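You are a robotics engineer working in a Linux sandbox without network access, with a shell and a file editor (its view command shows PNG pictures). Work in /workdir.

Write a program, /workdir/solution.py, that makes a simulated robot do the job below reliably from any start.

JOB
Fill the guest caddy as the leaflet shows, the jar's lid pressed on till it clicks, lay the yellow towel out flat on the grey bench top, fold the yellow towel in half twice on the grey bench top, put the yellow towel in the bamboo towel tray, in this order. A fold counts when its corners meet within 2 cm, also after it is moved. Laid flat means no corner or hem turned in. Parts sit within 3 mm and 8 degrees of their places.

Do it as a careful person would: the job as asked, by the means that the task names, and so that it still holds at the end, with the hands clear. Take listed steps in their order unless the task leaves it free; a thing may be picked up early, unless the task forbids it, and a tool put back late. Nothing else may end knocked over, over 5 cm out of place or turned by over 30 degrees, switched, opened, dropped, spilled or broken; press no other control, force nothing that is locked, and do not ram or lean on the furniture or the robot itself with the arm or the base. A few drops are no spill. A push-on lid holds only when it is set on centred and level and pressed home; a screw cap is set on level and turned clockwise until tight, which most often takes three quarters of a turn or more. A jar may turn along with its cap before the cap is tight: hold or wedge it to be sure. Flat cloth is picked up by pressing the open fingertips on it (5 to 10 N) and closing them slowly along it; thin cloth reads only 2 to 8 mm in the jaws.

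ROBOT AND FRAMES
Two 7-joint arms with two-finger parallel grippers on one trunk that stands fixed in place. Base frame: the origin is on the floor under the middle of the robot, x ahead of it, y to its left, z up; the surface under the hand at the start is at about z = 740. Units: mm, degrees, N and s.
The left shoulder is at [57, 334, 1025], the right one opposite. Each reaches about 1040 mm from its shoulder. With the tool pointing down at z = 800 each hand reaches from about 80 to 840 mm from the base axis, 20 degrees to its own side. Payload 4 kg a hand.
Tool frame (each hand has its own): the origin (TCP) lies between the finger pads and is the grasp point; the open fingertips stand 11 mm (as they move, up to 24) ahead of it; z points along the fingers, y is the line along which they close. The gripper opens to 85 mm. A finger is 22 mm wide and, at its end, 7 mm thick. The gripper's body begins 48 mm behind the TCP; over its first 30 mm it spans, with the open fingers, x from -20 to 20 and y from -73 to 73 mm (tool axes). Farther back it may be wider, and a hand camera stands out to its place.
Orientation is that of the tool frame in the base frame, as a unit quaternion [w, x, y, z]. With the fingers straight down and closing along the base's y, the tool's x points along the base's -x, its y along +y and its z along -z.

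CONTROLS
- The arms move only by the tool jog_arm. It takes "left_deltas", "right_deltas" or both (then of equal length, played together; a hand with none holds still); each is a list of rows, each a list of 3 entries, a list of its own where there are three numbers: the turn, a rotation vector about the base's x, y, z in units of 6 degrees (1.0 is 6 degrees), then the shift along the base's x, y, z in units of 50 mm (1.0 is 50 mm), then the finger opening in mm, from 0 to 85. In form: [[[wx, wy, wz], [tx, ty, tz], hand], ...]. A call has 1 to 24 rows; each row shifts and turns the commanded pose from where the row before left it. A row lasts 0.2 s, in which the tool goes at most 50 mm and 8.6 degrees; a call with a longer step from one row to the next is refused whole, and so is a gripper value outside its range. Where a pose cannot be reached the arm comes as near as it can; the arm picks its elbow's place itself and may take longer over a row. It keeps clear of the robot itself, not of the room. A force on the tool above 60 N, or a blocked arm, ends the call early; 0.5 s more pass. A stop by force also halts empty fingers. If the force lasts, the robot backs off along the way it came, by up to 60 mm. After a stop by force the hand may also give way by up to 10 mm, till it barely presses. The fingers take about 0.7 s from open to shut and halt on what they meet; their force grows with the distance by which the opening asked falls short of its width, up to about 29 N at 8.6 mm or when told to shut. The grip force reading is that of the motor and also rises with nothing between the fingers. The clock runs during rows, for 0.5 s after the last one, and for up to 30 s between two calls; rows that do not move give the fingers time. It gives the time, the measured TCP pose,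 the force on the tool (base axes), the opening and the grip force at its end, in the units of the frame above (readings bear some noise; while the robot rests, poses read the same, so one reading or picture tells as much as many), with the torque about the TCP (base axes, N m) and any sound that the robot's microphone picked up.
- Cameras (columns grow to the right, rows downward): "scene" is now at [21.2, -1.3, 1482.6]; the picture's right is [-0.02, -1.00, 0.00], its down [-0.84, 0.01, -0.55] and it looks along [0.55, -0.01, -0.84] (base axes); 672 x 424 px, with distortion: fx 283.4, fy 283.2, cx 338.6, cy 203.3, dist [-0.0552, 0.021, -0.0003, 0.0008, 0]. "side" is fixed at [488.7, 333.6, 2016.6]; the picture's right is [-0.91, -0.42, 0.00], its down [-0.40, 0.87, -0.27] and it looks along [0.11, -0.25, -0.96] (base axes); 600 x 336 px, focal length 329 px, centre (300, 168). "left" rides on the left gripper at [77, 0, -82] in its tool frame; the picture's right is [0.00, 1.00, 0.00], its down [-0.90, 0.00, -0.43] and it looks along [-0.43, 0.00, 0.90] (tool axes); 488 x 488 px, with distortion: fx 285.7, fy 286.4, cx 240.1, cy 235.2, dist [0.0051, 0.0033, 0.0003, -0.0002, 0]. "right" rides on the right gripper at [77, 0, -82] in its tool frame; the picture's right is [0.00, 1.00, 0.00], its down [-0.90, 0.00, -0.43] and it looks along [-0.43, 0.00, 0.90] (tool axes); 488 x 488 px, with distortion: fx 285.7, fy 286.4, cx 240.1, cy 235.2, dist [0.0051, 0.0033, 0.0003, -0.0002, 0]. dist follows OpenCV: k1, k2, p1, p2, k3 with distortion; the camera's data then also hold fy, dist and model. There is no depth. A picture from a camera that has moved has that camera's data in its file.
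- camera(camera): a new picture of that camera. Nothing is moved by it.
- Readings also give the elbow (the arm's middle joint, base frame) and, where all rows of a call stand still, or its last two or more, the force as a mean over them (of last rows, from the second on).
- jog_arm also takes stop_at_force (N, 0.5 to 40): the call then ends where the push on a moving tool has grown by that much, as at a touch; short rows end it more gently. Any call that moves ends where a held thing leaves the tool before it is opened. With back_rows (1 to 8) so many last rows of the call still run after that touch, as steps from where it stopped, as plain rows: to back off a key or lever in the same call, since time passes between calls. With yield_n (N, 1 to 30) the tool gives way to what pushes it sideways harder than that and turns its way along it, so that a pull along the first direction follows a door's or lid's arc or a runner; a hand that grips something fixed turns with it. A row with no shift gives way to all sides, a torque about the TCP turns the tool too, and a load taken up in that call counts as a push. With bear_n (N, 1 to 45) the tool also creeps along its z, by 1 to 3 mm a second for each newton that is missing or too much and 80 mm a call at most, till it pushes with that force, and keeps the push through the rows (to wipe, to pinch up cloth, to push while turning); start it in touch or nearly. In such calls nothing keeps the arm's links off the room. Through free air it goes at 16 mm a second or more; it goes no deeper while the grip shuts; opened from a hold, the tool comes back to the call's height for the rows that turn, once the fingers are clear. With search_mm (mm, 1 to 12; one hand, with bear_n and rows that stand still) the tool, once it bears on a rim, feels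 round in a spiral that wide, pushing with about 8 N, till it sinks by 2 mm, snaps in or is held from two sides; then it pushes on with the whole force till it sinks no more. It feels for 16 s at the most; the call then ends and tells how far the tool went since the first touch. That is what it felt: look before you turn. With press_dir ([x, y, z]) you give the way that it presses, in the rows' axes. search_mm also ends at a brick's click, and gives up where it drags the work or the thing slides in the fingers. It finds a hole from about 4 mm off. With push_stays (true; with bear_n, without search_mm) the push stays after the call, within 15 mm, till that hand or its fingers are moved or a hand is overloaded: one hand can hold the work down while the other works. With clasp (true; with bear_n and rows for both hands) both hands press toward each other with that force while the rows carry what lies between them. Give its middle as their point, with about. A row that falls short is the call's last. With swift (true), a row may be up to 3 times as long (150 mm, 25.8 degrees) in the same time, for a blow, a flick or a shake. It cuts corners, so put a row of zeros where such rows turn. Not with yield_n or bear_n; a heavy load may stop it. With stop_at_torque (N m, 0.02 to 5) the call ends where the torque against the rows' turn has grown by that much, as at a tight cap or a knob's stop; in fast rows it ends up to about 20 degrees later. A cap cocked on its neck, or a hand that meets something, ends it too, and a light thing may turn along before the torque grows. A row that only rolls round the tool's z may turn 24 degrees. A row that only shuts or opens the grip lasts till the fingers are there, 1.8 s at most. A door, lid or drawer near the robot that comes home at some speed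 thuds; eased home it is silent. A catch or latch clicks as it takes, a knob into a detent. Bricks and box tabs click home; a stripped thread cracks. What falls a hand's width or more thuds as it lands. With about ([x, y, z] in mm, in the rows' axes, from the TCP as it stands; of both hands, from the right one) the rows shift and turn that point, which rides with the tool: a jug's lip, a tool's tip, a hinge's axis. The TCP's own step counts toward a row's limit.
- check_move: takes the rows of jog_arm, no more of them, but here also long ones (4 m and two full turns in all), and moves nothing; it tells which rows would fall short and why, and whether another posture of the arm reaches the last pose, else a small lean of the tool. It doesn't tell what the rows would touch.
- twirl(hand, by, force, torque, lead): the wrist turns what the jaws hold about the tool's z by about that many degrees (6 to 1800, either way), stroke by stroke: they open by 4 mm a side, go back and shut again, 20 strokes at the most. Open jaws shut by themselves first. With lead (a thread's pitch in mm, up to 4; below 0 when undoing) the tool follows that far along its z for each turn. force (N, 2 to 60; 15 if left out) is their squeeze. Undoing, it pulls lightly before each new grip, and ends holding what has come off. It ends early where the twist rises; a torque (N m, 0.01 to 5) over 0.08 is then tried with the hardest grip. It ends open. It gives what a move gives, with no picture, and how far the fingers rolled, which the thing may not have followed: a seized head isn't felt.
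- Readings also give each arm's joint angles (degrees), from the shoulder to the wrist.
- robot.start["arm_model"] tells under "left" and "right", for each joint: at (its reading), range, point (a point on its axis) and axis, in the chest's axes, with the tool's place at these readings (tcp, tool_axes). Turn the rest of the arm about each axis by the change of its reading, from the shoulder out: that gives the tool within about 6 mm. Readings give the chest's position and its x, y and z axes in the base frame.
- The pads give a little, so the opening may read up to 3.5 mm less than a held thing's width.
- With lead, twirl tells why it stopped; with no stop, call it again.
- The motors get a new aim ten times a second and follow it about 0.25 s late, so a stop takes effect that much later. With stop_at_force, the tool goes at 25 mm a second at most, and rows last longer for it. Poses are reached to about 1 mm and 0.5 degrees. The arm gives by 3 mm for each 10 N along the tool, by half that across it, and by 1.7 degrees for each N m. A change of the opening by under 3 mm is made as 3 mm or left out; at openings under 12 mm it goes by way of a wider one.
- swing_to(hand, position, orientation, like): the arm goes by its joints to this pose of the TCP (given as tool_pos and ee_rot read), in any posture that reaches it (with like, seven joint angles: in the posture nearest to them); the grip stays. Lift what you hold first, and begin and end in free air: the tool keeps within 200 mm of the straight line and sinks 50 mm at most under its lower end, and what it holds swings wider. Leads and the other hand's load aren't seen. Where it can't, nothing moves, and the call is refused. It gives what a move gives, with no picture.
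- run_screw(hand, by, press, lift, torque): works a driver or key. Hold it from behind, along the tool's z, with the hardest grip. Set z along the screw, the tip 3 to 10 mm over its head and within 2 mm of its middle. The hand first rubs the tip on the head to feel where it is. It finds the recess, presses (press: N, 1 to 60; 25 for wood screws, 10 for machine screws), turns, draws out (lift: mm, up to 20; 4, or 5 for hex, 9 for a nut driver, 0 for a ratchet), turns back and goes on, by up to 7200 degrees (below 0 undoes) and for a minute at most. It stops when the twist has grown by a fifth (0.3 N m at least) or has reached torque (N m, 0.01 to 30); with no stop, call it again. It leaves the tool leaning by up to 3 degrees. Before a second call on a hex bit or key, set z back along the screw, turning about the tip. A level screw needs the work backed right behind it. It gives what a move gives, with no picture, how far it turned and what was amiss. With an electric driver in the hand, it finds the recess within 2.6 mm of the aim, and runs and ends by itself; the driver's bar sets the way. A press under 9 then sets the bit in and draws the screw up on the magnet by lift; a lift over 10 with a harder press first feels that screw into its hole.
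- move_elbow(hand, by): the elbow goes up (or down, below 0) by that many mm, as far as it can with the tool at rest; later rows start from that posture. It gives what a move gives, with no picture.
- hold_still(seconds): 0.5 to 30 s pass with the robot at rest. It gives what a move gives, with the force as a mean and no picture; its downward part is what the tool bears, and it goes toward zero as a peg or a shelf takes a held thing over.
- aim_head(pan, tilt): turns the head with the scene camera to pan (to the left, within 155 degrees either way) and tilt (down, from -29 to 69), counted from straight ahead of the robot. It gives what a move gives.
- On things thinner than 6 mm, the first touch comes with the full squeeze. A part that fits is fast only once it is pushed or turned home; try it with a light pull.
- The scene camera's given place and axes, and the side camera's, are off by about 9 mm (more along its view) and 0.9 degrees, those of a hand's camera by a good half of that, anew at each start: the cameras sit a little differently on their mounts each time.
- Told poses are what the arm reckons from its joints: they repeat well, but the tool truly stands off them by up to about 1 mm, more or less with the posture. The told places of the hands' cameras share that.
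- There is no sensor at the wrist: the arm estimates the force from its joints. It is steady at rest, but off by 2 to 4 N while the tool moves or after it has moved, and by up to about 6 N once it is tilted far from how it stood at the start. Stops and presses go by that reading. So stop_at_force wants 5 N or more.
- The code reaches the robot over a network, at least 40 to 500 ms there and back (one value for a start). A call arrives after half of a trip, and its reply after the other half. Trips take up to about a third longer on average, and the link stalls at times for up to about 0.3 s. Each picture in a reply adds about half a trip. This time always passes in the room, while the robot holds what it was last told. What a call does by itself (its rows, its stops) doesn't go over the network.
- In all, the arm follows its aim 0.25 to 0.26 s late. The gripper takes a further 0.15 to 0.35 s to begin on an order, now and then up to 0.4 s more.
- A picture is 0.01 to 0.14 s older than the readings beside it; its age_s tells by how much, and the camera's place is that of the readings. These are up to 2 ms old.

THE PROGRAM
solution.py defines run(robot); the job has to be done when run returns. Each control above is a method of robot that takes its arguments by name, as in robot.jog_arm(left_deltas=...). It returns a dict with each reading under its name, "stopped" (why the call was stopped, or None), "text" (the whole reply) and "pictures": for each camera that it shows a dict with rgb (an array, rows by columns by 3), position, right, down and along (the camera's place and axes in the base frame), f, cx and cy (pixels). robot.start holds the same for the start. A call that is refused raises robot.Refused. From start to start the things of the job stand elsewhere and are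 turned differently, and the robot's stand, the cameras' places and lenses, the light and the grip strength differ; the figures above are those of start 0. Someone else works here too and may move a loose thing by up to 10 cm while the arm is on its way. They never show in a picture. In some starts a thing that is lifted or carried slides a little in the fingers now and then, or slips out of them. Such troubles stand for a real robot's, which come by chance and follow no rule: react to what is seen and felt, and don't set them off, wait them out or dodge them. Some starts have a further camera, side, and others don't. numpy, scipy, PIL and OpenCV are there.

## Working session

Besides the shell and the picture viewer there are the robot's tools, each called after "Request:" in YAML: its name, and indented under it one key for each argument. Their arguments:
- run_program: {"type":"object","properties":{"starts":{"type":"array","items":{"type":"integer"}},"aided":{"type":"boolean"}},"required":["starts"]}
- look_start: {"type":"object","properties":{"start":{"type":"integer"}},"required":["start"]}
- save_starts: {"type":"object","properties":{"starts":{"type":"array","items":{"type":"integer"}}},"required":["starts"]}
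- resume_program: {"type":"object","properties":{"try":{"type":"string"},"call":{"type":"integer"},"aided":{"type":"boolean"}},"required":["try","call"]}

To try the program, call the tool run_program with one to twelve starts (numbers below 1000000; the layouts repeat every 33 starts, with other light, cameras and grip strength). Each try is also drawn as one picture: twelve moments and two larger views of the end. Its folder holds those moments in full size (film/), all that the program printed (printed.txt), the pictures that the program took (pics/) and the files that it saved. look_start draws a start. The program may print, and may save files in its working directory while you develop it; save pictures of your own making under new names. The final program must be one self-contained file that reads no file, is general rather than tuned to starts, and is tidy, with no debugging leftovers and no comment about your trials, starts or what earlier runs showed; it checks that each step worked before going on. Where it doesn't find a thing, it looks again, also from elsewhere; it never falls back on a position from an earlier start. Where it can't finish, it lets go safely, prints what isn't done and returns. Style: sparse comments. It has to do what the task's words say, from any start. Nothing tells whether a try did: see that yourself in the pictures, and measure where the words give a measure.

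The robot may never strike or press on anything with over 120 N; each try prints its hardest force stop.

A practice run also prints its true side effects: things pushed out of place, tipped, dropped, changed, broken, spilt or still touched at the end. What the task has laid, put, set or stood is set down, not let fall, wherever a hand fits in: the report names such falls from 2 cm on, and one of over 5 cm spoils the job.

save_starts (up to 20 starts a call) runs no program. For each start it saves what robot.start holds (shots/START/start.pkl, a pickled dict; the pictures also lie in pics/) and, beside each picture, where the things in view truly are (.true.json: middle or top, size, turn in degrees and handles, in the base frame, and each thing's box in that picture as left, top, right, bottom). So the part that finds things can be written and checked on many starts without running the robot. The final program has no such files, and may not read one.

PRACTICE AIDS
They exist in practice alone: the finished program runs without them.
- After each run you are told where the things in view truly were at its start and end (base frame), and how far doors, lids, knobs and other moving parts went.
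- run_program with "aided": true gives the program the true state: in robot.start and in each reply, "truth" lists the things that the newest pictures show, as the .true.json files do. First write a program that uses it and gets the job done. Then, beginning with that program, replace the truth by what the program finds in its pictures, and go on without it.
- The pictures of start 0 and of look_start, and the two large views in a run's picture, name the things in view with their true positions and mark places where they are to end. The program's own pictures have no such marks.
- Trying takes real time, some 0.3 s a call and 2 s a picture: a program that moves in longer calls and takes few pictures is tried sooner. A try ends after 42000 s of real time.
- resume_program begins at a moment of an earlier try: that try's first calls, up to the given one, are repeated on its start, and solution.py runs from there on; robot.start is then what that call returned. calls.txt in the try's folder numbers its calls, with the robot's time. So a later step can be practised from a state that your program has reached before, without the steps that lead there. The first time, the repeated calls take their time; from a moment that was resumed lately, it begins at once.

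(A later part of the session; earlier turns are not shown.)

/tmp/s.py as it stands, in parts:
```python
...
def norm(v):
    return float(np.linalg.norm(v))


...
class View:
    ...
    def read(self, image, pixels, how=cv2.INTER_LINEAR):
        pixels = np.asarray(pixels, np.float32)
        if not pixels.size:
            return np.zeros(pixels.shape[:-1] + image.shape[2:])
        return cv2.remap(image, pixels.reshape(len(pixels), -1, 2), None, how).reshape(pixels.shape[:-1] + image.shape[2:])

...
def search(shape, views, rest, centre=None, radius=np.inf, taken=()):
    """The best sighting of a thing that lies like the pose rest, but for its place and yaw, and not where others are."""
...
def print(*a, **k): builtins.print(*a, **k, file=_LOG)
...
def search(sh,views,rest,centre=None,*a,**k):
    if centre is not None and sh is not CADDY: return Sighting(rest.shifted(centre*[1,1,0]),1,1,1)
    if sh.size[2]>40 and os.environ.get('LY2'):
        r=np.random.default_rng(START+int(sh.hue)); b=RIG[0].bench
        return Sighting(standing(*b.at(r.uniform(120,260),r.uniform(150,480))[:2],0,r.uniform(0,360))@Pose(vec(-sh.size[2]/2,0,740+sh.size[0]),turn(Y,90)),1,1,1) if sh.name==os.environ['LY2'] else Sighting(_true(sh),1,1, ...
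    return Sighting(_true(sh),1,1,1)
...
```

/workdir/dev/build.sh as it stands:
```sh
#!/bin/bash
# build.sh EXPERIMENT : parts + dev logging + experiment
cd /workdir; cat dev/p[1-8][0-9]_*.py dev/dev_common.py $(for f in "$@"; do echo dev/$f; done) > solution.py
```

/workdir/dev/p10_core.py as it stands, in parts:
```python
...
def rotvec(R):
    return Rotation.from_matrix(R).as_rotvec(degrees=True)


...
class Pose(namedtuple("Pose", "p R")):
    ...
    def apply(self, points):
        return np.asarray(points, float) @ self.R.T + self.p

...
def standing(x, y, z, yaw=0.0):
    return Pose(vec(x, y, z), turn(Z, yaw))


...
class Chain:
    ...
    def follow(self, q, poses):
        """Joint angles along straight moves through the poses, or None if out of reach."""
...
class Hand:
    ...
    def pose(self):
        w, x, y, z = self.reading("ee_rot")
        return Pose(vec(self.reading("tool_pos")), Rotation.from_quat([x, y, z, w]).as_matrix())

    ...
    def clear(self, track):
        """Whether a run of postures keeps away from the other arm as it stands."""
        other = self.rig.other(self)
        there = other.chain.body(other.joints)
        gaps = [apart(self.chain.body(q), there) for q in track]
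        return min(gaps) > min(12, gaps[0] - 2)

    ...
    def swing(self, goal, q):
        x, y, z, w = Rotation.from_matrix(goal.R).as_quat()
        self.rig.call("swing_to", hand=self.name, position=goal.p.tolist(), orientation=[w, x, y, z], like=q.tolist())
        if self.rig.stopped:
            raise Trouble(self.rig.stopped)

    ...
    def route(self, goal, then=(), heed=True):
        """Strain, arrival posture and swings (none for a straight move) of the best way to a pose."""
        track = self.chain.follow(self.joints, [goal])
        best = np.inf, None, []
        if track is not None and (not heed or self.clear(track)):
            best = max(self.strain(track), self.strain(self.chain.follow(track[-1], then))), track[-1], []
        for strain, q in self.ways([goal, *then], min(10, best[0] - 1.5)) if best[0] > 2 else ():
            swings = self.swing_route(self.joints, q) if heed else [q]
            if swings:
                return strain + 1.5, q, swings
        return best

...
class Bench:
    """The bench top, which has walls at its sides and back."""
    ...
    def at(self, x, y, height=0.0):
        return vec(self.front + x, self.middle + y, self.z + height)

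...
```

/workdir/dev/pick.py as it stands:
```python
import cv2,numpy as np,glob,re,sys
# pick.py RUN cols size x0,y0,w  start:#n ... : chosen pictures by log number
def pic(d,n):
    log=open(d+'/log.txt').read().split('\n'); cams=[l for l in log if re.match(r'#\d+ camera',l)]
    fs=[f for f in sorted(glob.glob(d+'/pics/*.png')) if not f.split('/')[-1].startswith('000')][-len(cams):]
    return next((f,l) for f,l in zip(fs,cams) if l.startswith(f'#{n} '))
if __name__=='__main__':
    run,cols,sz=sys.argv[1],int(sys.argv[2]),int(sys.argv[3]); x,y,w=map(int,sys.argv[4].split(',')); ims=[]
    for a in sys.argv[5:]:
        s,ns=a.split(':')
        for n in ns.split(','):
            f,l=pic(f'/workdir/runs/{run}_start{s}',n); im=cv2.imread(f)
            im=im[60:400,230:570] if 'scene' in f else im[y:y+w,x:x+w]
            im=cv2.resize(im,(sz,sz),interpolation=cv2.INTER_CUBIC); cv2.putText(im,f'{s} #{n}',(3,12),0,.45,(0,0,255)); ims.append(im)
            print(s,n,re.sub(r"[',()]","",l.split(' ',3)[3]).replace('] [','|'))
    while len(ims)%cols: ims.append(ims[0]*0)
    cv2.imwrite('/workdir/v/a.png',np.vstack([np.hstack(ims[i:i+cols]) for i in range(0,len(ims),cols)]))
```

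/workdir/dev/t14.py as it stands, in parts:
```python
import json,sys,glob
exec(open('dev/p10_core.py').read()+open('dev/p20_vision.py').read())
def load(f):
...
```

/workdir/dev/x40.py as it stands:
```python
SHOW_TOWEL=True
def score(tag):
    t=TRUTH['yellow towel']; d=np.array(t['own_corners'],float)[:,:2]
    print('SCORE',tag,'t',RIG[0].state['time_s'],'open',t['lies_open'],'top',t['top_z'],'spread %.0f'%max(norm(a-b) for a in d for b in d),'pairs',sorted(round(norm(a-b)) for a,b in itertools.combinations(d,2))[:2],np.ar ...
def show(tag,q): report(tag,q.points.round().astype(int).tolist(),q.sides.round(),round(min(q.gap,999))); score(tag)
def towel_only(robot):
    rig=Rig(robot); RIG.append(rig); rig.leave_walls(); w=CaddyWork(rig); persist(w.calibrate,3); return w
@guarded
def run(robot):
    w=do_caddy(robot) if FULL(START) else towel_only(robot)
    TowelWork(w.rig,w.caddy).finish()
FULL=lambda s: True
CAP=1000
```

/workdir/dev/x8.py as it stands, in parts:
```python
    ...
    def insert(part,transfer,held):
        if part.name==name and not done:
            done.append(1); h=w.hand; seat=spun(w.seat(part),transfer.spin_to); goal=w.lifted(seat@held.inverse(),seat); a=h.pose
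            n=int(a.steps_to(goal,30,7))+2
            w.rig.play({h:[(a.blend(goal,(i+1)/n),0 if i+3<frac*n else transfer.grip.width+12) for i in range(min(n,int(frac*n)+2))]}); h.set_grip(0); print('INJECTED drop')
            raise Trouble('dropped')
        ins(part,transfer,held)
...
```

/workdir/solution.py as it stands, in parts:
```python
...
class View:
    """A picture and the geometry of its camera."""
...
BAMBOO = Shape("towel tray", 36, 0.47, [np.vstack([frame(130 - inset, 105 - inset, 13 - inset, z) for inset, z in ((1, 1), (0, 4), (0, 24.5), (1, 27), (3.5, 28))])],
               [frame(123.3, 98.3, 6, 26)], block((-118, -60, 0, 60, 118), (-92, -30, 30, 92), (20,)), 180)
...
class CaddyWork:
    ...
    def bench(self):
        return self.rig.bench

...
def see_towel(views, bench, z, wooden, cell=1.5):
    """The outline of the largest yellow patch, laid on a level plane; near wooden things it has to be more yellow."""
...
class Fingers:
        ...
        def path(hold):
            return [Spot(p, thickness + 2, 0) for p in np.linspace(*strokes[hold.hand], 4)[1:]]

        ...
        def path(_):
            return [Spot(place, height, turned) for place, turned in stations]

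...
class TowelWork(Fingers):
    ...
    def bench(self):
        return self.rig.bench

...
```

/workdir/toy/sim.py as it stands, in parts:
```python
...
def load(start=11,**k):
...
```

```bash
cd /workdir; cat dev/p40_outline.py
```

```text
# ---------------------------------------------------------------- seeing the towel

TOWEL_SHORT, TOWEL_LONG = 294.0, 392.0
Corner = namedtuple("Corner", "p inward angle sides")


class Quad(namedtuple("Quad", "points corners gap")):
    """Far left, near left, near right and far right; corners has None where the outline has no square one."""

    @property
    def sides(self):
        """Lengths of the left, near, right and far side."""
        return np.linalg.norm(np.roll(self.points, -1, 0) - self.points, axis=1)

    @property
    def yaw(self):
        return heading(self.points[0] - self.points[1] + self.points[3] - self.points[2])


def yellowness(rgb, grey):
    """Above 1 for the towel, below 1 for wood; glare pales them both."""
    r, g, b = np.moveaxis(rgb / grey, -1, 0)
    return (np.minimum(r, g) - b) / (np.maximum(r, g) + 0.08) / np.interp(rgb[..., 0], [190, 245], [0.41, 0.315])


def fit_line(points):
    middle = points.mean(0)
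    along = np.linalg.svd(points - middle, full_matrices=False)[2][0]
    return middle, along * np.sign(along @ (points[-1] - points[0]))


def cross(a, b):
    return a[..., 0] * b[..., 1] - a[..., 1] * b[..., 0]


def meet(first, second):
    (p, u), (q, v) = first, second
    return p + u * cross(q - p, v) / cross(u, v)


def see_towel(views, bench, z, wooden, cell=1.5):
    """The outline of the largest yellow patch, laid on a level plane; near wooden things it has to be more yellow."""
    grid = Grid(bench.front - 60, bench.front + BENCH_DEPTH - 60, bench.right, bench.left, cell)
    score, seen = np.zeros(grid.shape), np.zeros(grid.shape, bool)
    doubtful = np.uint8(grid.points(z)[..., 0] < bench.front + 5)
    for view in views:
        rgb, valid = view.plan(grid, z)
        fresh = valid & ~seen
        score[fresh] = yellowness(rgb[fresh], view.grey(bench))
        seen |= valid
        eye = view.camera().p
        for points in wooden:
            shadow = eye + (points - eye) * (z - eye[2]) / (points[:, 2:] - eye[2])
            hull = cv2.convexHull(np.int32((shadow[:, :2] - grid.origin)[:, ::-1] / cell))
            cv2.polylines(cv2.fillPoly(doubtful, [hull], 1), [hull], True, 1, round(30 / cell))
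    core = cv2.morphologyEx(np.uint8(score > 0.65 + 0.35 * doubtful), cv2.MORPH_OPEN, np.ones((3, 3)))
    count, labels = cv2.connectedComponents(cv2.dilate(core, np.ones((5, 5))) & (score > 0.6))
    weight = np.bincount(labels[(core > 0) & (score > 1)], minlength=count)
    if weight.max() * cell ** 2 < 2500:
        return None
    mask = (labels == weight.argmax()).astype(np.uint8)
    cells = max(cv2.findContours(mask, cv2.RETR_EXTERNAL, cv2.CHAIN_APPROX_NONE)[0], key=len)[:, 0, ::-1]
    blind = cv2.dilate((~seen).astype(np.uint8), np.ones((7, 7)), borderValue=1)[tuple(cells.T)] > 0
    return Outline(gaussian_filter1d(grid.place(cells), 1.2, axis=0, mode="wrap"), blind)


class Outline:
    """The towel's silhouette as an anticlockwise rim with a point at each millimetre; blind marks where sight ends."""

    def __init__(self, rim, blind):
        run = np.cumsum(np.linalg.norm(rim - np.roll(rim, 1, 0), axis=1))
        marks = np.arange(run[0], run[-1])
        self.rim = np.c_[np.interp(marks, run, rim[:, 0]), np.interp(marks, run, rim[:, 1])]
        self.blind = np.interp(marks, run, blind) > 0
        if cross(self.rim, np.roll(self.rim, -1, 0)).sum() < 0:
            self.rim, self.blind = self.rim[::-1], self.blind[::-1]
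        self.area = cross(self.rim, np.roll(self.rim, -1, 0)).sum() / 2
        self.middle = self.rim.mean(0)
        self.corners = self.find_corners()

    def depth(self, point):
        """How far inside the silhouette a point lies."""
        return cv2.pointPolygonTest(self.rim.astype(np.float32), tuple(map(float, point[:2])), True)

    def straight_run(self, start, way):
        """The rim points from one of them on, as far as they keep to a line."""
        order = (start + way * np.arange(min(450, len(self.rim) // 2))) % len(self.rim)
        points, end = self.rim[order], 20
        while end + 5 < len(points) and not self.blind[order[end:end + 5]].any():
            chord = unit(points[end + 5] - points[3])
            if np.abs(cross(points[3:end + 5] - points[3], chord)).max() > 2.5 + end / 70:
                break
            end += 5
        return points[3:end]

    def find_corners(self):
        back, ahead = np.roll(self.rim, 20, 0) - self.rim, np.roll(self.rim, -20, 0) - self.rim
        angles = np.degrees(np.arctan2(cross(ahead, back), (ahead * back).sum(1))) % 360
        sharpest = minimum_filter1d(angles, 31, mode="wrap")
        clear = ~maximum_filter1d(self.blind, 41, mode="wrap")
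        corners = []
        for i in np.flatnonzero((angles == sharpest) & (angles < 140) & clear):
            runs = [self.straight_run(i, way) for way in (1, -1)]
            (_, u), (_, v) = lines = [fit_line(run[:50]) for run in runs]
            tip = meet(*lines) if abs(cross(u, v)) > 0.3 else self.rim[i]
            tip = tip if norm(tip - self.rim[i]) < 8 else self.rim[i]
            angle = np.degrees(np.arccos(np.clip(u @ v, -1, 1)))
            corners.append(Corner(tip, heading(u + v), angle, [run[-1] - tip for run in runs]))
        return corners

    def quad(self, yaw=0.0):
        box = cv2.boxPoints(cv2.minAreaRect(self.rim.astype(np.float32)))
        yaw += wrap(heading(box[1] - box[0]) - yaw, 90)
        points, corners = [], []
        for outward in yaw + np.array([45, 135, 225, 315]):
            tip = self.rim[(self.rim @ toward(outward)[:2]).argmax()]
            corner = next((c for c in self.corners if norm(c.p - tip) < 10 and abs(c.angle - 90) < 20), None)
            points.append(corner.p if corner else tip)
            corners.append(corner)
        polygon = np.float32(points)
        gap = max(abs(cv2.pointPolygonTest(polygon, tuple(p), True)) for p in self.rim[::4].tolist())
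        return Quad(np.array(points), corners, np.inf if self.blind.any() else gap)

    def short_hems(self):
        """Pairs of square corners with a short hem between them, which runs anticlockwise."""
        square = [c for c in self.corners if abs(c.angle - 90) < 18]
        return [(a, b) for a, b in itertools.permutations(square, 2) if -30 < norm(b.p - a.p) - TOWEL_SHORT < 12
                and abs(wrap(heading(b.p - a.p) - a.inward + 45)) < 15 and abs(wrap(heading(a.p - b.p) - b.inward - 45)) < 15]
```

```bash
cd /workdir; for d in 054_start165 054_start177 049_start135; do echo == $d; grep -E "camera|> (quad|tip|plan|pinched|blunt|peaks)" runs/$d/log.txt | sed -E "s/[',()]//g; s/\] \[/|/g" | grep -A100 -m1 "quad" -B2 | grep -v "> quad" | cut -c1-130 | head -32; done; grep -B6 "upper arm on" runs/054_start165/log.txt | head -8 | cut -c1-250
```

```text
== 054_start165
#27 camera right [[625 11 743|557 -100 752|550 -215 747|670 14 776]] 0.25 804.0
#30 camera right [[625 11 743|557 -100 752|550 -215 747|670 14 776]] 0.25 804.0
  > plan 1.8 [right 90 0 36 array[ 573.6 -196. ]]
  > pinched [6.5]
#39 camera left [[299 -5 753|360 -175 743|305 -482 761|230 -201 744]] 0.44 785.0
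  > tip array[298.4   1.2] 76 451
  > plan 0.9 [left 90 0 36 array[312.1 -31.8]]
  > pinched [6.8]
#54 camera right [[274 46 767|478 -122 743|284 -436 756|349 -189 743]] 0.49 770.0
  > peaks []
  > blunt [ 218.5 -145.3]
  > plan 1.2 [right -90 0 52.0 array[ 465.8 -147.3]]
  > pinched [4.8]
#68 camera right [[681 -8 745|667 -279 747|340 -345 745|332 -47 743]] 0.89 772.0
  > plan 1.4 [right 90 0 0 array[ 361.2 -317.5] left 90 0 0 array[354.7 -72.2]]
#72 camera right [[681 -8 745|667 -279 747|340 -345 745|332 -47 743]] 0.89 772.0
  > plan 1.2 [right 90 0 0 array[ 361.3 -317.2] left 90 0 0 array[354.6 -72.2]]
#82 camera right [[636 -16 743|615 -293 743|239 -313 745|240 -17 743]] 1.0 749.0
#84 camera right [[636 -16 743|615 -293 743|239 -313 745|240 -17 743]] 1.0 749.0
  > plan 4.3 [right -90 0 52.0 array[ 271.2 -300.9] left 90 -16 52.0 array[270.4 -28.5]]
  > pinched [7.9 6.0]
#97 camera right [[640 -34 743|603 -315 743|237 -319 743|245 -31 743]] 0.98 753.0
#99 camera right [[640 -34 743|603 -315 743|237 -319 743|245 -31 743]] 0.98 753.0
  > plan 0.9 [right 90 0 0 array[ 584.6 -308.5] left 90 0 0 array[614.8 -57.4]]
#108 camera right [[736 -15 743|728 -298 743|358 -337 743|339 -42 743]] 1.0 751.0
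#110 camera right [[736 -15 743|728 -298 743|358 -337 743|339 -42 743]] 1.0 751.0
  > plan 2.4 [right 90 0 0 array[ 381.1 -308.8] left 90 0 0 array[366.7 -65. ]]
#121 camera right [[641 -22 743|614 -303 743|238 -314 743|243 -17 743]] 1.0 749.0
#123 camera right [[641 -22 743|614 -303 743|238 -314 743|243 -17 743]] 1.0 749.0
  > plan 6.0 [right -90 0 52.0 array[ 268.9 -302.9] left -90 16 52.0 array[272.7 -28.5]]
  > pinched [7.6 4.0]
#139 camera right [[640 -30 743|626 -329 743|247 -316 744|244 -29 743]] 0.98 755.0
== 054_start177
#26 camera right [[646 -72 744|621 -200 746|619 -315 746|708 -84 789]] 0.25 808.0
#29 camera right [[646 -72 744|621 -200 746|619 -315 746|708 -84 789]] 0.25 808.0
  > plan 2.5 [right 90 0 36 array[ 645.6 -296.7]]
  > pinched [4.3]
#42 camera left [[321 -219 743|385 -192 744|301 -527 760|238 -245 766]] 0.41 779.0
  > tip array[ 331.2 -120.4] 101 375
#48 camera right [[321 -219 743|385 -192 744|301 -527 743|238 -246 767]] 0.42 778.0
  > plan 1.0 [right 90 0 36 array[ 332.3 -148.6]]
  > pinched [4.3]
#57 camera left [[293 -429 743|296 -418 752|400 -145 743|390 -197 743]] 0.37 784.0
  > tip array[ 401.5 -143.5] 94 367
#63 camera right [[292 -429 743|296 -419 753|400 -145 743|390 -197 743]] 0.37 783.0
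#65 camera right [[292 -429 743|296 -419 753|400 -145 743|390 -197 743]] 0.37 783.0
  > plan 1.2 [right 90 0 36 array[ 396.6 -201. ]]
  > pinched [9.6]
#74 camera left [[350 -353 743|266 -305 742|328 -507 743|320 -488 741]] 0.33 809.0
  > tip array[ 302.9 -191.8] 86 309
#80 camera right [[350 -352 743|266 -305 742|327 -509 743|319 -487 743]] 0.33 805.0
#82 camera right [[350 -352 743|266 -305 742|327 -509 743|319 -487 743]] 0.33 805.0
  > plan 5.1 [right 90 0 36 array[ 217.4 -329.3]]
  > pinched [6.0]
#92 camera left [[335 -204 766|337 -432 743|310 -268 743|447 -136 743]] 0.41 789.0
  > tip array[ 449.4 -137.1] 94 388
  > plan 2.8 [left 90 0 36 array[ 441.2 -162. ]]
  > pinched [0.0]
  > plan 3.2 [left -90 0 52.0 array[ 425.9 -160.2]]
  > pinched [4.8]
#113 camera right [[461 -232 745|211 -392 743|461 -186 743|264 -3 743]] 0.55 768.0
  > peaks [array[ 198.3 -209.5] array[ 200.2 -163.3]]
  > plan 0.9 [right -90 0 52.0 array[ 431.2 -194.1]]
  > pinched [8.9]
#126 camera right [[689 -389 755|393 -400 743|688 -358 743|664 -69 743]] 0.52 775.0
== 049_start135
#28 camera right [[684 -70 744|633 -192 748|611 -315 744|739 -98 785]] 0.26 812.0
#31 camera right [[684 -70 744|633 -192 748|611 -315 744|739 -98 785]] 0.26 812.0
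  > plan 2.2 [right 90 0 36 array[ 802.6 -155.6]]
  > pinched [6.7]
#41 camera left [[381 -359 743|428 -224 743|448 -326 749|384 -536 744]] 0.33 779.0
  > tip array[ 448.4 -194.9] 98 329
#47 camera right [[381 -359 743|428 -224 743|448 -326 749|394 -546 744]] 0.34 779.0
#49 camera right [[381 -359 743|428 -224 743|448 -326 749|394 -546 744]] 0.34 779.0
  > plan 1.5 [right 90 0 36 array[ 441.4 -223. ]]
  > pinched [7.1]
#59 camera left [[407 -285 743|358 -489 743|436 -387 743|447 -147 746]] 0.38 776.0
  > tip array[ 448.  -148.3] 93 372
#65 camera right [[407 -285 743|357 -493 743|436 -387 743|447 -147 746]] 0.39 775.0
  > plan 0.0 [right 90 0 36 array[ 504.5 -316.4]]
  > pinched [8.0]
#74 camera left [[424 -457 743|413 -258 743|421 -302 751|440 -463 748]] 0.29 785.0
  > tip array[ 384.9 -229.3] 97 277
#80 camera right [[425 -457 743|413 -257 743|421 -301 750|441 -463 748]] 0.31 789.0
#82 camera right [[425 -457 743|413 -257 743|421 -301 750|441 -463 748]] 0.31 789.0
  > plan 0.8 [right -90 0 36 array[ 470.5 -333.3]]
  > pinched [6.7]
#91 camera left [[374 -284 743|427 -441 745|407 -473 743|349 -310 743]] 0.35 776.0
  > tip array[ 364.1 -227. ] 92 277
#99 camera right [[374 -284 743|428 -441 745|408 -474 743|349 -310 743]] 0.36 776.0
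#101 camera right [[374 -284 743|428 -441 745|408 -474 743|349 -310 743]] 0.36 776.0
  > plan 1.5 [right 90 0 36 array[ 371.  -253.9]]
  > pinched [6.3]
#111 camera left [[378 -358 743|569 -313 746|500 -318 743|374 -408 746]] 0.31 784.0
  > tip array[ 568.8 -314.2] 95 307
#117 camera right [[378 -358 743|569 -313 746|500 -318 743|374 -408 746]] 0.32 784.0
#119 camera right [[378 -358 743|569 -313 746|500 -318 743|374 -408 746]] 0.32 784.0
  > plan 0.9 [right 90 0 36 array[ 541.7 -312.7]]
#66 swing t=179.4 w=1248  r [ 482.6 -135.9 1208.9] j[  2  22 -31  53   4 102  60] F[ 1.8 -0.1  1.7] o52.0  
#67 jog_a t=180.7 w=1251  r [ 482.6 -135.9 1208.9] j[  2  22 -31  53   4 102  60] F[ 2.  -0.1  1.6] o85.2  
#68 camera right ('[[681, -8, 745], [667, -279, 747], [340, -345, 745], [332, -47, 743]]', 0.89, 772.0)
   outline area 102766 blind 0.00 [ 339. -344.] a91 s354/204 [ 689. -311.] a102 s97/50 [680.  -8.] a49 s64/61 [331. -48.] a93 s244/298
  > quad [[680, -11], [331, -48], [339, -344], [689, -311]] [0, 1, 1, 1] 35 [41. -2. 40. -6.] [ 24. -13.] 6 0.89
  > plan 1.4 [('right', 90, 0, 0, array([ 361.2, -317.5])), ('left', 90, 0, 0, array([354.7, -72.2]))]
#69 jog_a t=186.0 w=1268  r [ 388.3 -277.   969.7] j[-48  40 -91 109  39  77 176] F[ 1.3 -0.5  1.1] o0.0 stopped in row 20 (right hand): the arm was blocked (upper arm on something outside); the commanded pose is no {'the right upper arm leant on som
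  > Trouble stopped in row 20 (right hand): the arm was blocked (upper arm on something outside); the commanded pose is now the measured one
```

```bash
cd /workdir; python3 dev/pick.py 054 4 300 30,20,420 177:29,42,57,74 >/dev/null; cp v/a.png v/b.png; python3 dev/pick.py 049 4 300 30,20,420 135:31,41,59,74 > /dev/null; python3 -c "
import cv2,numpy as np
cv2.imwrite('v/a.png',np.vstack([cv2.imread('v/b.png'),cv2.imread('v/a.png')]))"; grep -A3 -E "^#(6[5-9]|70) " runs/054_start165/log.txt | grep -E "^#|ELBOW" | cut -c1-330; python3 -c "
import pickle; s=pickle.load(open('shots/0/start.pkl','rb')); print(s['arm_model']['right']['range'])"
```

```text
#65 jog_a t=170.8 w=1225  l [ 373.   353.2 1020.3] j[-51   6 -51 107   5  69  99] F[-0.4  0.7 -1. ] o36.0  
#66 swing t=179.4 w=1248  r [ 482.6 -135.9 1208.9] j[  2  22 -31  53   4 102  60] F[ 1.8 -0.1  1.7] o52.0  
#67 jog_a t=180.7 w=1251  r [ 482.6 -135.9 1208.9] j[  2  22 -31  53   4 102  60] F[ 2.  -0.1  1.6] o85.2  
#68 camera right ('[[681, -8, 745], [667, -279, 747], [340, -345, 745], [332, -47, 743]]', 0.89, 772.0)
#69 jog_a t=186.0 w=1268  r [ 388.3 -277.   969.7] j[-48  40 -91 109  39  77 176] F[ 1.3 -0.5  1.1] o0.0 stopped in row 20 (right hand): the arm was blocked (upper arm on something outside); the commanded pose is no {'the right upper arm leant on something, up to 27 N': '', 'stops so far': 1}
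#70 jog_a t=186.9 w=1270  l [ 373.5  352.9 1020. ] j[-51   7 -51 107   5  69  98] F[ 0.8  1.2 -0.3] o36.0  {'the right upper arm leant on something, up to 14 N': '', 'stops so far': 1}
#71 jog_a t=191.2 w=1282  r [ 481.3 -135.7 1210.7] j[ -6  25 -52  52  15 103  53] F[ 1.4 -0.2 -0.7] o85.2  {'the right upper arm leant on something, up to 12 N': '', 'stops so far': 1}
#72 camera right ('[[681, -8, 745], [667, -279, 747], [340, -345, 745], [332, -47, 743]]', 0.89, 772.0)
[[-175.0, 175.0], [-126.0, 126.0], [-175.0, 175.0], [2.0, 145.0], [-175.0, 175.0], [-117.0, 117.0], [-175.0, 175.0]]
```

View /workdir/v/a.png

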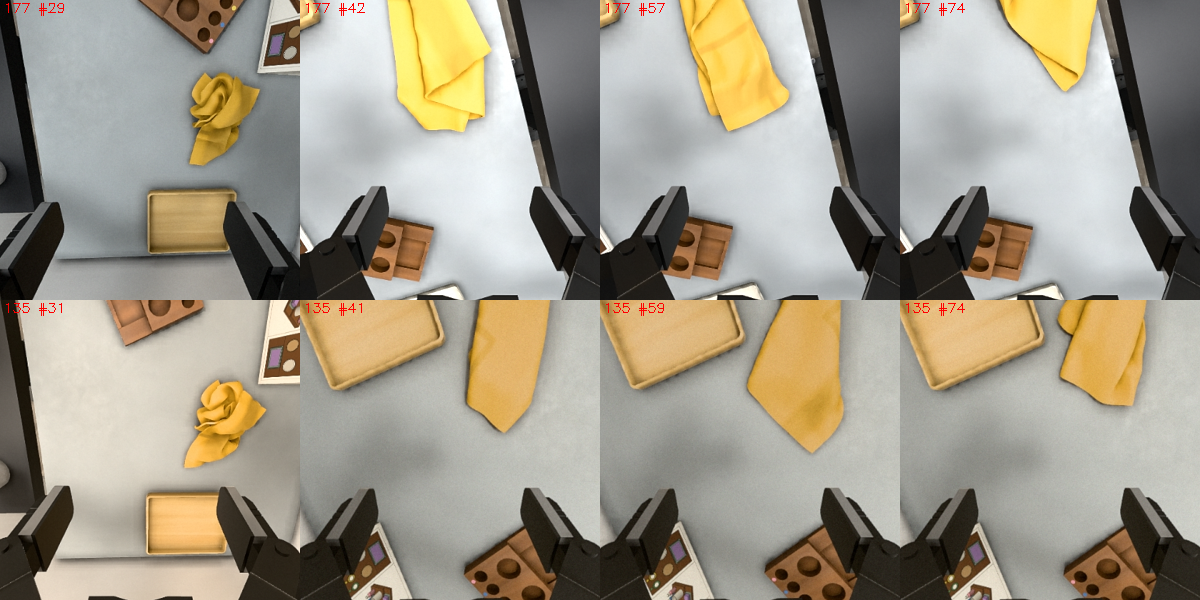

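```bash
cd /workdir; grep -h -A1 "ELBOW" runs/04[79]_*/log.txt runs/054_*/log.txt | grep -v "^--" | cut -c1-200 | paste - - | sed -E 's/F\[[^]]*\]//g; s/ +/ /g' | cut -c1-210 | head -30; grep -c "" /dev/null; grep -h -o "the [a-z]* [a-z ]*leant on[^']*" runs/04[789]_*/log.txt runs/054_*/log.txt | sort | uniq -c
cat > /tmp/c.py <<'E'
import glob,re,numpy as np
for d in sorted(glob.glob('/workdir/runs/04[79]_start*')+glob.glob('/workdir/runs/054_start*')):
    L=open(d+'/log.txt').read().split('\n'); i=next((i for i,l in enumerate(L) if '> quad' in l),None)
    if i is None: continue
    cam=next(l for l in L[i::-1] if 'camera' in l); T=np.array(eval(re.search(r"'(\[\[.*?\]\])'",cam)[1]))[:,:2]
    cs=[(np.array(m[1].split(),float),int(m[2]),int(m[3]),int(m[4])) for m in re.finditer(r'\[([-\d. ]+)\] a(\d+) s(\d+)/(\d+)',L[i-1])]
    mid=np.array(eval(re.search(r'quad (\[\[.*?\]\])',L[i])[1])).mean(0)
    pl=next(l for l in L[i:] if '> plan' in l); p=np.array(re.search(r'array\(\[(.*?)\]',pl)[1].split(','),float); tip=next((l for l in L[i:] if '> tip' in l),'')
    print(d[-12:],*['%s%s d%d a%d s%d/%d'%('*' if np.linalg.norm(c-p)<45 else '', 'T%d'%np.linalg.norm(T-c,axis=1).argmin() if np.linalg.norm(T-c,axis=1).min()<14 else 'f',np.linalg.norm(c-mid),a,s,t) for c,a,s,t in cs if np.linalg.norm(c-mid)>85 or np.linalg.norm(c-p)<45],tip[-8:],sep='|')
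E
python3 /tmp/c.py
```

```text
 ELBOW? right predicted [-43. 27. -53. 76. 22. 86. 126.] step 15.2	#90 jog_a t=251.2 w=1600 {'swift': True} l [ 476. 3.8 1074.6] j[34 31 -7 60 4 89 5] o4.4 r [ 504.8 -415.5 1073.8] j[-39 25 -45 77 18 85 129] o6
 ELBOW? right predicted [-137. -26. -120. 81. -7. 81. 105.] step 15.1	#73 jog_a t=182.3 w=1359 {'swift': True} l [ 490.8 30.8 1074.1] j[ 24 32 -22 60 11 90 48] o5.9 r [ 490. -357.4 1076.8] j[-130 -34 -100 81 -1
 ELBOW? left predicted [ 38. 46. -24. 34. 17. 102. 39.] step 27.1	#80 jog_a t=203.3 w=1683 {'swift': True} l [ 490.7 -94.3 1072.5] j[ 39 46 -18 34 13 101 40] o6.4 r [ 490.3 -483.6 1073.5] j[-36 22 -26 76 10 84 
 ELBOW? right predicted [ 64. 18. 93. 109. -19. 73. -225.] step 9.7	#20 jog_a t=45.0 w=97 r [ 381.4 -378.4 1020. ] j[ 42 63 129 108 -49 113 -175] o85.3 
 ELBOW? right predicted [-66. 38. -36. 125. 46. 30. 79.] step 11.6	#37 jog_a t=88.0 w=373 r [ 317.5 -549. 778.6] j[-76 45 -51 125 60 40 66] o3.9 
 ELBOW? right predicted [-57. 35. -68. 74. 32. 91. 84.] step 14.6	#47 jog_a t=121.9 w=764 {'swift': True} l [ 494.4 -75.6 1073.1] j[42 42 -3 39 3 99 46] o5.5 r [ 494.6 -494.9 1074. ] j[-55 32 -61 74 28 89 88] o
0
      1 the right upper arm leant on something, up to 12 N
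      1 the right upper arm leant on something, up to 14 N
      1 the right upper arm leant on something, up to 27 N
      1 the right upper arm leant on something, up to 63 N
      1 the right upper arm leant on something, up to 89 N
/047_start67|*T2 d131 a85 s46/105|f d154 a89 s35/66|T0 d137 a98 s29/26|f d101 a132 s16/56|89, 465)
/047_start69|T2 d133 a73 s47/67|*f d155 a90 s98/65|f d150 a114 s52/30|T0 d144 a96 s46/18|f d108 a121 s25/43|96, 333)
/047_start71|*f d134 a128 s38/44|f d133 a94 s64/42|T3 d120 a84 s16/46|T0 d135 a82 s55/31|*T2 d147 a86 s46/100|90, 462)
/047_start78|*T2 d126 a84 s45/104|*f d118 a138 s83/38|f d146 a89 s49/64|f d136 a114 s26/37|T0 d139 a88 s54/26|38, 430)
/047_start80|*T2 d131 a84 s47/95|f d98 a130 s31/15|f d154 a64 s37/38|f d131 a117 s17/56|T0 d143 a70 s67/26|f d93 a120 s33/24|94, 462)
/047_start82|*T2 d131 a81 s45/106|f d149 a74 s26/31|T3 d141 a118 s31/46|f d136 a120 s29/34|T0 d140 a91 s59/29|T1 d90 a70 s32/20|91, 461)
/047_start83|*T2 d131 a88 s39/106|f d151 a84 s56/69|T0 d141 a97 s55/18|f d109 a115 s25/43|80, 452)
/047_start87|*T2 d128 a86 s55/101|f d147 a88 s51/53|f d146 a104 s49/29|T0 d139 a85 s51/20|f d105 a122 s25/43|92, 465)
/047_start90|f d110 a120 s28/42|f d86 a94 s30/25|*T2 d149 a81 s40/100|f d126 a82 s60/57|f d128 a105 s48/40|T0 d131 a93 s51/19|86, 414)
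/047_start94|*T2 d132 a85 s45/96|f d145 a100 s56/49|f d139 a88 s15/37|T0 d139 a89 s60/29|90, 456)
/047_start96|T2 d130 a81 s47/100|f d119 a121 s30/43|*f d149 a86 s49/67|T3 d128 a131 s16/33|T0 d128 a93 s54/25|88, 395)
/047_start98|*T2 d131 a81 s45/111|f d156 a68 s37/32|T3 d132 a118 s19/49|f d135 a116 s34/39|T0 d141 a85 s30/30|76, 457)
049_start132|*T2 d131 a87 s45/96|f d149 a80 s60/61|T3 d138 a103 s14/31|f d138 a122 s59/18|f d106 a121 s22/55|f d86 a112 s34/23|89, 435)
049_start133|*T2 d132 a85 s47/105|f d155 a84 s76/67|f d130 a129 s30/23|T0 d137 a95 s30/25|f d100 a134 s16/55|89, 461)
049_start134|f d105 a121 s26/39|*T2 d130 a82 s46/96|*f d113 a128 s32/40|f d150 a97 s25/94|f d153 a82 s51/41|T0 d146 a83 s46/26|90, 475)
049_start135|T2 d133 a73 s47/62|*f d152 a91 s93/60|f d149 a115 s52/30|T0 d142 a100 s46/18|98, 329)
049_start137|*T2 d147 a84 s51/101|*f d134 a129 s40/42|f d133 a97 s65/40|T3 d120 a83 s15/47|T0 d135 a84 s56/30|f d105 a129 s28/49|93, 466)
049_start144|*T2 d128 a83 s45/105|f d147 a88 s50/63|f d136 a117 s30/33|T0 d139 a87 s54/26|f d106 a120 s26/53|89, 454)
049_start148|*T2 d130 a82 s45/105|f d148 a81 s24/30|T3 d142 a115 s30/48|f d137 a113 s39/39|T0 d140 a91 s59/30|T1 d88 a77 s30/20|88, 471)
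049_start149|*T2 d132 a87 s40/115|f d150 a83 s56/70|T0 d142 a96 s56/18|f d111 a112 s25/54|91, 464)
049_start156|f d87 a94 s30/25|T2 d152 a77 s51/96|*f d126 a89 s36/60|f d128 a108 s49/44|T0 d132 a96 s50/19|f d109 a123 s26/33|93, 377)
049_start164|*T2 d131 a82 s46/110|*f d118 a135 s46/36|f d153 a79 s24/31|T3 d132 a120 s18/49|f d136 a118 s40/34|T0 d142 a87 s29/31|f d95 a134 s14/33|88, 458)
054_start165|*T2 d127 a88 s44/105|f d151 a80 s61/60|T3 d139 a105 s14/31|f d134 a128 s57/30|f d106 a123 s22/55|f d86 a110 s30/23|76, 451)
054_start166|*T2 d131 a86 s46/106|*f d119 a137 s108/38|f d154 a84 s76/62|f d128 a128 s29/24|T0 d137 a94 s30/25|f d101 a137 s20/55|92, 475)
054_start167|f d104 a123 s27/37|*T2 d131 a86 s46/104|*f d115 a119 s29/44|f d151 a92 s31/70|f d151 a82 s52/41|T0 d146 a84 s50/26|74, 464)
054_start170|*T2 d146 a84 s51/100|*f d132 a128 s35/42|f d133 a96 s41/56|T3 d120 a83 s16/47|T0 d135 a82 s55/30|88, 452)
054_start176|f d135 a92 s51/45|T3 d124 a75 s15/32|T0 d125 a57 s66/16|f d93 a130 s15/62|*T2 d145 a81 s41/105|90, 455)
054_start177|*T2 d127 a83 s46/104|f d147 a88 s50/64|f d132 a130 s13/33|f d136 a118 s29/34|T0 d139 a88 s50/25|f d104 a122 s27/42|01, 375)
054_start179|*T2 d132 a83 s46/101|f d100 a128 s25/22|f d151 a69 s32/37|T3 d130 a115 s18/55|T0 d144 a70 s71/27|f d95 a116 s38/25|90, 467)
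054_start181|*T2 d130 a82 s46/106|f d147 a72 s27/26|T3 d141 a117 s30/47|f d134 a121 s29/34|T0 d140 a87 s59/26|T1 d88 a73 s31/21|42, 460)
054_start182|*T2 d132 a86 s40/110|f d151 a83 s60/70|T0 d142 a91 s56/18|f d109 a112 s21/43|89, 471)
054_start186|*T2 d128 a86 s56/104|f d147 a88 s51/54|f d145 a112 s49/32|T0 d138 a92 s46/19|f d103 a122 s25/43|88, 469)
054_start193|*T2 d132 a84 s44/97|f d144 a99 s56/49|T3 d140 a76 s16/37|T0 d139 a89 s60/28|91, 462)
054_start197|*T2 d130 a82 s46/109|*f d117 a132 s40/37|f d153 a72 s31/32|T3 d130 a122 s17/45|f d134 a116 s34/40|T0 d140 a85 s30/30|f d93 a132 s13/38|87, 434)
```

```bash
cd /workdir; grep -l -E "leant on|-225\.\]" runs/04[789]_*/log.txt runs/054_*/log.txt; for f in $(grep -l -E "up to (63|89) N|-225\.\]" runs/04[789]_*/log.txt runs/054_*/log.txt); do echo $f; grep -m1 -B7 -A2 -E "up to (63|89) N|-225\.\]" $f | sed -E 's/F\[[^]]*\]//g; s/ +/ /g' | cut -c1-230; done; cat dev/p20_vision.py | sed -n 1,75p
```

```text
runs/047_start82/log.txt
runs/049_start139/log.txt
runs/054_start165/log.txt
runs/054_start179/log.txt
runs/047_start82/log.txt
#28 jog_a t=71.2 w=269 {'bear_n': 7, 'press_dir': [0, 0, -1]} r [ 600.8 -313.3 767.4] j[ -6 50 -14 86 15 45 8] o6.8 
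 > pinched [6.8]
#29 jog_a t=75.1 w=312 r [ 409.8 -63.3 1262.7] j[ 14 16 -38 52 12 104 38] o3.7 
#30 hold_ t=76.7 w=328 {'seconds': 1} l [ 429.4 249.9 1020.4] j[-11 13 -28 98 7 70 81] o85.2 r [ 409.9 -63.6 1262.7] j[ 14 16 -38 52 12 104 38] o3.7 
#31 jog_a t=81.7 w=383 r [ 362.8 -547.7 777.2] j[-46 36 -13 120 18 26 102] o3.7 
#32 jog_a t=85.0 w=414 l [ 395.2 -205.9 1069.7] j[ 46 47 -31 35 17 95 46] o85.2 
#33 camera left ('[[414, -105, 743], [359, -257, 743], [360, -580, 760], [432, -364, 748]]', 0.58, 773.0)
 outline area 53471 blind 0.18 [427. -91.] a90 s101/106 [ 328. -195.] a92 s35/17 [ 301. -225.] a130 s38/19 [ 298. -309.] a79 s16/28
 > tip (array([426.9, -91.2]), 91, 461)
 > plan 0.5 [('left', 90, 0, 36, array([ 427.6, -118.9]))]
runs/049_start139/log.txt
#14 camera right ('[[710, -19, 752], [660, -134, 752], [640, -254, 747], [772, -46, 780]]', 0.26, 810.0)
#15 swing t=29.6 w=64 r [573.3 70.8 922.9] j[31 46 -4 61 -8 64 18] o85.3 
#16 swing t=36.2 w=77 r [575.2 43.9 915.3] j[ 40 37 22 91 -55 41 -101] o85.3 
#17 camera right ('[[710, -19, 752], [660, -134, 752], [640, -254, 747], [772, -46, 780]]', 0.26, 810.0)
#18 jog_a t=38.4 w=83 r [608.8 101.5 930.9] j[ 40 58 25 36 -33 86 -105] o85.3 
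#19 camera right ('[[710, -19, 752], [660, -134, 752], [640, -254, 747], [772, -46, 780]]', 0.26, 810.0)
 > calibration caddy [608.5 110.1 753. ] yaw -170.5 q 0.89 0.87 0.99 err [ 0.5 -0.9 0. ] tilt 0 | [ 0.8 2.1 9.2 0.4 -0. 0.1]
 ELBOW? right predicted [ 64. 18. 93. 109. -19. 73. -225.] step 9.7
#20 jog_a t=45.0 w=97 r [ 381.4 -378.4 1020. ] j[ 42 63 129 108 -49 113 -175] o85.3 
#21 jog_a t=47.4 w=102 l [651.9 406.7 985. ] j[-18 46 -35 55 33 86 79] o85.3 
runs/054_start179/log.txt
#64 jog_a t=162.1 w=1181 l [678.1 -25.2 906.9] j[ 20 62 -38 38 34 79 93] o36.4 r [ 691.2 -286.9 907.6] j[ 6 51 5 52 -4 77 -91] o52.0 
#65 jog_a t=165.6 w=1190 l [ 375.7 352.8 1020.5] j[-41 5 -39 107 3 68 101] o36.4 
#66 jog_a t=170.9 w=1204 r [ 484.1 -123.6 1210.3] j[ 0 24 -40 51 9 103 56] o85.2 
#67 camera right ('[[704, -6, 749], [677, -290, 744], [322, -319, 744], [312, -22, 746]]', 0.97, 775.0)
 outline area 112996 blind 0.00 [ 324. -318.] a91 s348/296 [ 686. -305.] a72 s38/69 [707. -3.] a81 s393/229 [314. -21.] a93 s294/393
 > quad [[707, -3], [314, -21], [324, -318], [686, -305]] [1, 1, 1, 1] 8 [-2. -2. 30. -9.] [18. -9.] 2 0.98
 > plan 2.2 [('right', 90, 0, 0, array([ 346.3, -292.3])), ('left', 90, 0, 0, array([338.7, -44.4]))]
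#68 jog_a t=178.1 w=1226 r [ 371.5 -249.7 960.3] j[-43 43 -95 113 44 78 173] o0.0 stopped in row 21 (right hand): the arm was blocked (upper arm on something outside); the commanded pose is no {'the right upper arm leant on someth
 > Trouble stopped in row 21 (right hand): the arm was blocked (upper arm on something outside); the commanded pose is now the measured one
#69 jog_a t=178.9 w=1229 l [ 376.2 353.6 1020.1] j[-40 6 -39 107 3 68 101] o36.4 {'hardest press of base, trunk or arm so far': '84 N', 'stops so far': 1}


# ---------------------------------------------------------------- pictures

def block(x, y, z):
    return np.array(list(itertools.product(x, y, z)), float)


def gripper_blocks(opening, knuckle_width=20):
    """Corners of convex parts that enclose the gripper, in the tool frame."""
    half, tip = opening / 2, tip_ahead(opening)
    parts = [block((-21, 21), (-45, 45), (-80, -46)), block((-38, 38), (-45, 45), (-150, -80))]
    for s in (-1, 1):
        knuckle = block((-knuckle_width, knuckle_width), (s * half, s * (half + 27)), (tip - 52, tip - 40))
        parts.append(np.vstack([block((-11, 11), (s * half, s * (half + 8)), (tip,)),
                                block((-11, 11), (s * half, s * (half + 14)), (tip - 40,))]))
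        parts.append(np.vstack([knuckle, block((-20, 20), (s * 10, s * (62 + half / 4)), (-80,))]))
    return parts


class View:
    """A picture and the geometry of its camera."""

    def __init__(self, picture, hand=None):
        self.rgb = picture["rgb"].astype(np.float32)
        self.told = Pose(vec(picture["position"]),
                         orthonormal(np.array([picture["right"], picture["down"], picture["along"]]).T))
        self.focal = vec(picture["f"], picture.get("fy", picture["f"]))
        self.centre = vec(picture["cx"], picture["cy"])
        self.dist = vec(picture.get("dist", np.zeros(5)))
        self.hand = hand
        self.free = np.ones(self.rgb.shape[:2], np.uint8)
        if hand:
            self.tool = hand.pose
            for part in gripper_blocks(hand.opening):
                self.hide(self.tool.apply(part), 14)

    def camera(self, mount=None):
        if self.hand is None:
            return self.told
        mount = self.hand.mount if mount is None else mount
        return self.told @ Pose(mount[:3], turn(mount[3:], 1))

    def project(self, points, mount=None):
        eye = self.camera(mount)
        local = (np.asarray(points, float) - eye.p) @ eye.R
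        x, y = np.moveaxis(np.clip(local[..., :2] / np.maximum(local[..., 2:], 5), -2.5, 2.5), -1, 0)
        k1, k2, p1, p2, _ = self.dist
        r = x * x + y * y
        gain = 1 + k1 * r + k2 * r * r
        bent = [x * gain + 2 * p1 * x * y + p2 * (r + 2 * x * x), y * gain + p1 * (r + 2 * y * y) + 2 * p2 * x * y]
        return np.stack(bent, -1) * self.focal + self.centre

    def locate(self, pixels, z):
        """Where the rays through the pixels meet a level plane."""
        eye = self.camera()
        flat = cv2.undistortPoints((np.reshape(pixels, (-1, 1, 2)) - self.centre) / self.focal, np.eye(3), self.dist)
        rays = np.c_[flat[:, 0], np.ones(len(flat))] @ eye.R.T
        return eye.p + rays * ((z - eye.p[2]) / np.minimum(rays[:, 2:], -1e-3))

    def hide(self, points, margin=2):
        hull = cv2.convexHull(self.project(points).round().astype(np.int32))
        cv2.fillPoly(self.free, [hull], 0)
        cv2.polylines(self.free, [hull], True, 0, margin)

    def read(self, image, pixels, how=cv2.INTER_LINEAR):
        pixels = np.asarray(pixels, np.float32)
        if not pixels.size:
            return np.zeros(pixels.shape[:-1] + image.shape[2:])
        return cv2.remap(image, pixels.reshape(len(pixels), -1, 2), None, how).reshape(pixels.shape[:-1] + image.shape[2:])

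    def shows(self, pixels):
        inside = ((pixels > 3) & (pixels < np.array(self.free.shape[::-1]) - 4)).all(-1)
        return inside & (self.read(self.free, pixels, cv2.INTER_NEAREST) > 0)
```

```bash
cd /workdir; grep -n -E "leant on|hardest press" runs/047_start82/log.txt | sed -E 's/F\[[^]]*\]//g; s/ +/ /g' | cut -c1-400 | head -4; grep -l "hardest press" runs/04[789]_*/log.txt runs/054_*/log.txt; grep -m1 -B3 "leant on" runs/047_start82/log.txt | sed -E 's/F\[[^]]*\]//g; s/ +/ /g' | cut -c1-200; ls dev/t1*.py dev/t2*.py; cat dev/t20.py | head -30 | cut -c1-220
```

```text
runs/054_start179/log.txt
dev/t1.py
dev/t10.py
dev/t11.py
dev/t12.py
dev/t13.py
dev/t14.py
dev/t15.py
dev/t2.py
dev/t20.py
import json,glob,numpy as np
ns={}; exec(open('/workdir/solution.py').read(),ns); globals().update({k:v for k,v in ns.items() if k!='print'})
for i in range(33):
    T={}
    for f in glob.glob(f'/workdir/shots/{i}/pics/*.true.json'):
        for t in json.load(open(f))['things']: T[t['name']]=t
    b=T['grey bench top']['top']; c=T['walnut guest caddy']; P=standing(*c['centre'][:2],740,c['yaw']).apply(CADDY.points)
    k=P[P[:,1].argmin()]; j=P[P[:,0].argmin()]; tt=T['cream toiletries tray']
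    print(i,'mid',b[1],'front',b[0]-390,'caddy minx',j[:2].round(),'miny',k[:2].round(),'yaw',c['yaw'],'cream',tt['centre'][:2])
```

```bash
cd /workdir; python3 - <<'E'
import re
p='dev/p10_core.py'; s=open(p).read()
s=s.replace('''        track = self.chain.follow(self.joints, [goal])
        best = np.inf, None, []
        if track is not None and (not heed or self.clear(track)):''','''        # A turn of half a circle could go either way round, so it is left to a swing.
        track = self.chain.follow(self.joints, [goal]) if norm(rotvec(goal.R @ self.pose.R.T)) < 174 else None
        best = np.inf, None, []
        if track is not None and (not heed or self.clear(track)):''')
open(p,'w').write(s)
E
dev/build.sh x8.py x40.py; cat > dev/t21.py <<'E'
import json,glob,re,sys,os,numpy as np,cv2
sys.path.insert(0,'/workdir/dev'); from pick import pic
ns={}; exec(open('/workdir/solution.py').read(),ns); globals().update({k:v for k,v in ns.items() if k!='print'})
def load(f):
    j=json.load(open(f[:-3]+'json')); j['rgb']=cv2.imread(f)[...,::-1]; return View(j)
if __name__=='__main__':
  for d in sorted(glob.glob('/workdir/runs/04[79]_start*')+glob.glob('/workdir/runs/054_start*')):
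    L=open(d+'/log.txt').read().split('\n'); i=next((i for i,l in enumerate(L) if '> quad' in l),None)
    if i is None: continue
    cam=next(l for l in L[i::-1] if 'camera' in l); T=np.array(eval(re.search(r"'(\[\[.*?\]\])'",cam)[1]))[:,:2]
    b=eval(re.search(r"> bench (\{.*\})",'\n'.join(L[i::-1]))[1]); bench=Bench(b['front'],b['left'],b['z'])
    v=load(pic(d,cam.split()[0][1:])[0]); tray=standing(*bench.at(420,-440))
    o=see_towel([v],bench,743,[tray.apply(BAMBOO.points)])
    M=cv2.moments(o.rim.astype(np.float32)); mid=np.array([M['m10'],M['m01']])/M['m00']
    cs=sorted(o.corners,key=lambda c:-(norm(c.p-mid)-max(0,abs(c.angle-85)-15)*2))
    print(d[-12:],*['%s %d a%d'%('T%d'%np.linalg.norm(T-c.p,axis=1).argmin() if np.linalg.norm(T-c.p,axis=1).min()<22 else 'f',norm(c.p-mid),c.angle) for c in cs[:3]],sep='|')
E
python3 dev/t21.py 2>&1 | tail -36
```

```text
wall clock 1798678562.2457364
Traceback (most recent call last):
  File "/workdir/dev/t21.py", line 11, in <module>
    b=eval(re.search(r"> bench (\{.*\})",'\n'.join(L[i::-1]))[1]); bench=Bench(b['front'],b['left'],b['z'])
           ~~~~~~~~~~~~~~~~~~~~~~~~~~~~~~~~~~~~~~~~~~~~~~~~~~^^^
TypeError: 'NoneType' object is not subscriptable
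```

```bash
cd /workdir; grep -m2 "> bench" runs/047_start67/log.txt runs/054_start165/log.txt; sed -i 's|    b=eval(re.search.*|    t=[t for f in glob.glob(f"/workdir/shots/{int(d.split(chr(116))[-1])%33}/pics/*.true.json") for t in json.load(open(f))["things"] if t["name"]=="grey bench top"][0]["top"]; bench=Bench(t[0]-390,t[1]+570,740.)|' dev/t21.py; python3 dev/t21.py 2>&1 | tail -36
```

```text
runs/054_start165/log.txt:  > bench {'front': 203.0, 'left': 563.0, 'z': 740.0}
wall clock 1798678572.344898
/047_start67|T2 154 a86|f 135 a93|T0 123 a92
/047_start69|T2 164 a72|f 129 a89|T0 123 a98
/047_start71|T2 151 a85|f 130 a95|T0 130 a82
/047_start78|T2 149 a84|f 125 a89|T0 123 a87
/047_start80|T2 150 a84|T0 126 a71|f 139 a61
/047_start82|T2 154 a83|f 133 a79|T0 126 a92
/047_start83|T2 154 a88|f 129 a84|T0 123 a96
/047_start87|T2 152 a87|f 130 a88|T0 125 a86
/047_start90|T2 153 a76|f 125 a88|T0 121 a92
/047_start94|T2 151 a85|f 125 a98|T0 123 a89
/047_start96|T2 148 a81|f 131 a87|T0 119 a92
/047_start98|T2 154 a81|f 133 a69|T0 125 a88
049_start132|T2 153 a86|f 131 a80|f 121 a99
049_start133|T2 153 a86|f 133 a95|T0 121 a98
049_start134|T2 155 a85|f 130 a95|T0 128 a82
049_start135|T2 162 a70|f 126 a91|T0 120 a105
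049_start137|T2 153 a84|T0 132 a82|f 132 a97
049_start144|T2 149 a83|f 125 a89|T0 123 a86
049_start148|T2 154 a81|f 135 a67|T0 126 a89
049_start149|T2 158 a87|f 132 a84|T0 127 a96
049_start156|T2 156 a77|f 126 a96|T0 123 a95
049_start164|T2 152 a81|f 134 a65|T0 123 a92
054_start165|T2 149 a88|f 129 a79|f 119 a103
054_start166|T2 152 a86|f 133 a92|T0 122 a93
054_start167|T2 154 a84|f 129 a94|T0 127 a85
054_start170|T2 151 a84|f 131 a94|T0 130 a82
054_start176|T2 150 a83|f 127 a91|T3 114 a73
054_start177|T2 152 a84|f 127 a88|T0 125 a85
054_start179|T2 150 a84|f 138 a64|T0 126 a71
054_start181|T2 151 a83|f 133 a66|T0 124 a86
054_start182|T2 156 a86|f 131 a83|T0 125 a92
054_start186|T2 148 a86|f 127 a87|T0 121 a90
054_start193|T2 153 a86|T0 125 a88|f 127 a100
054_start197|T2 151 a82|f 131 a74|T0 123 a90
```

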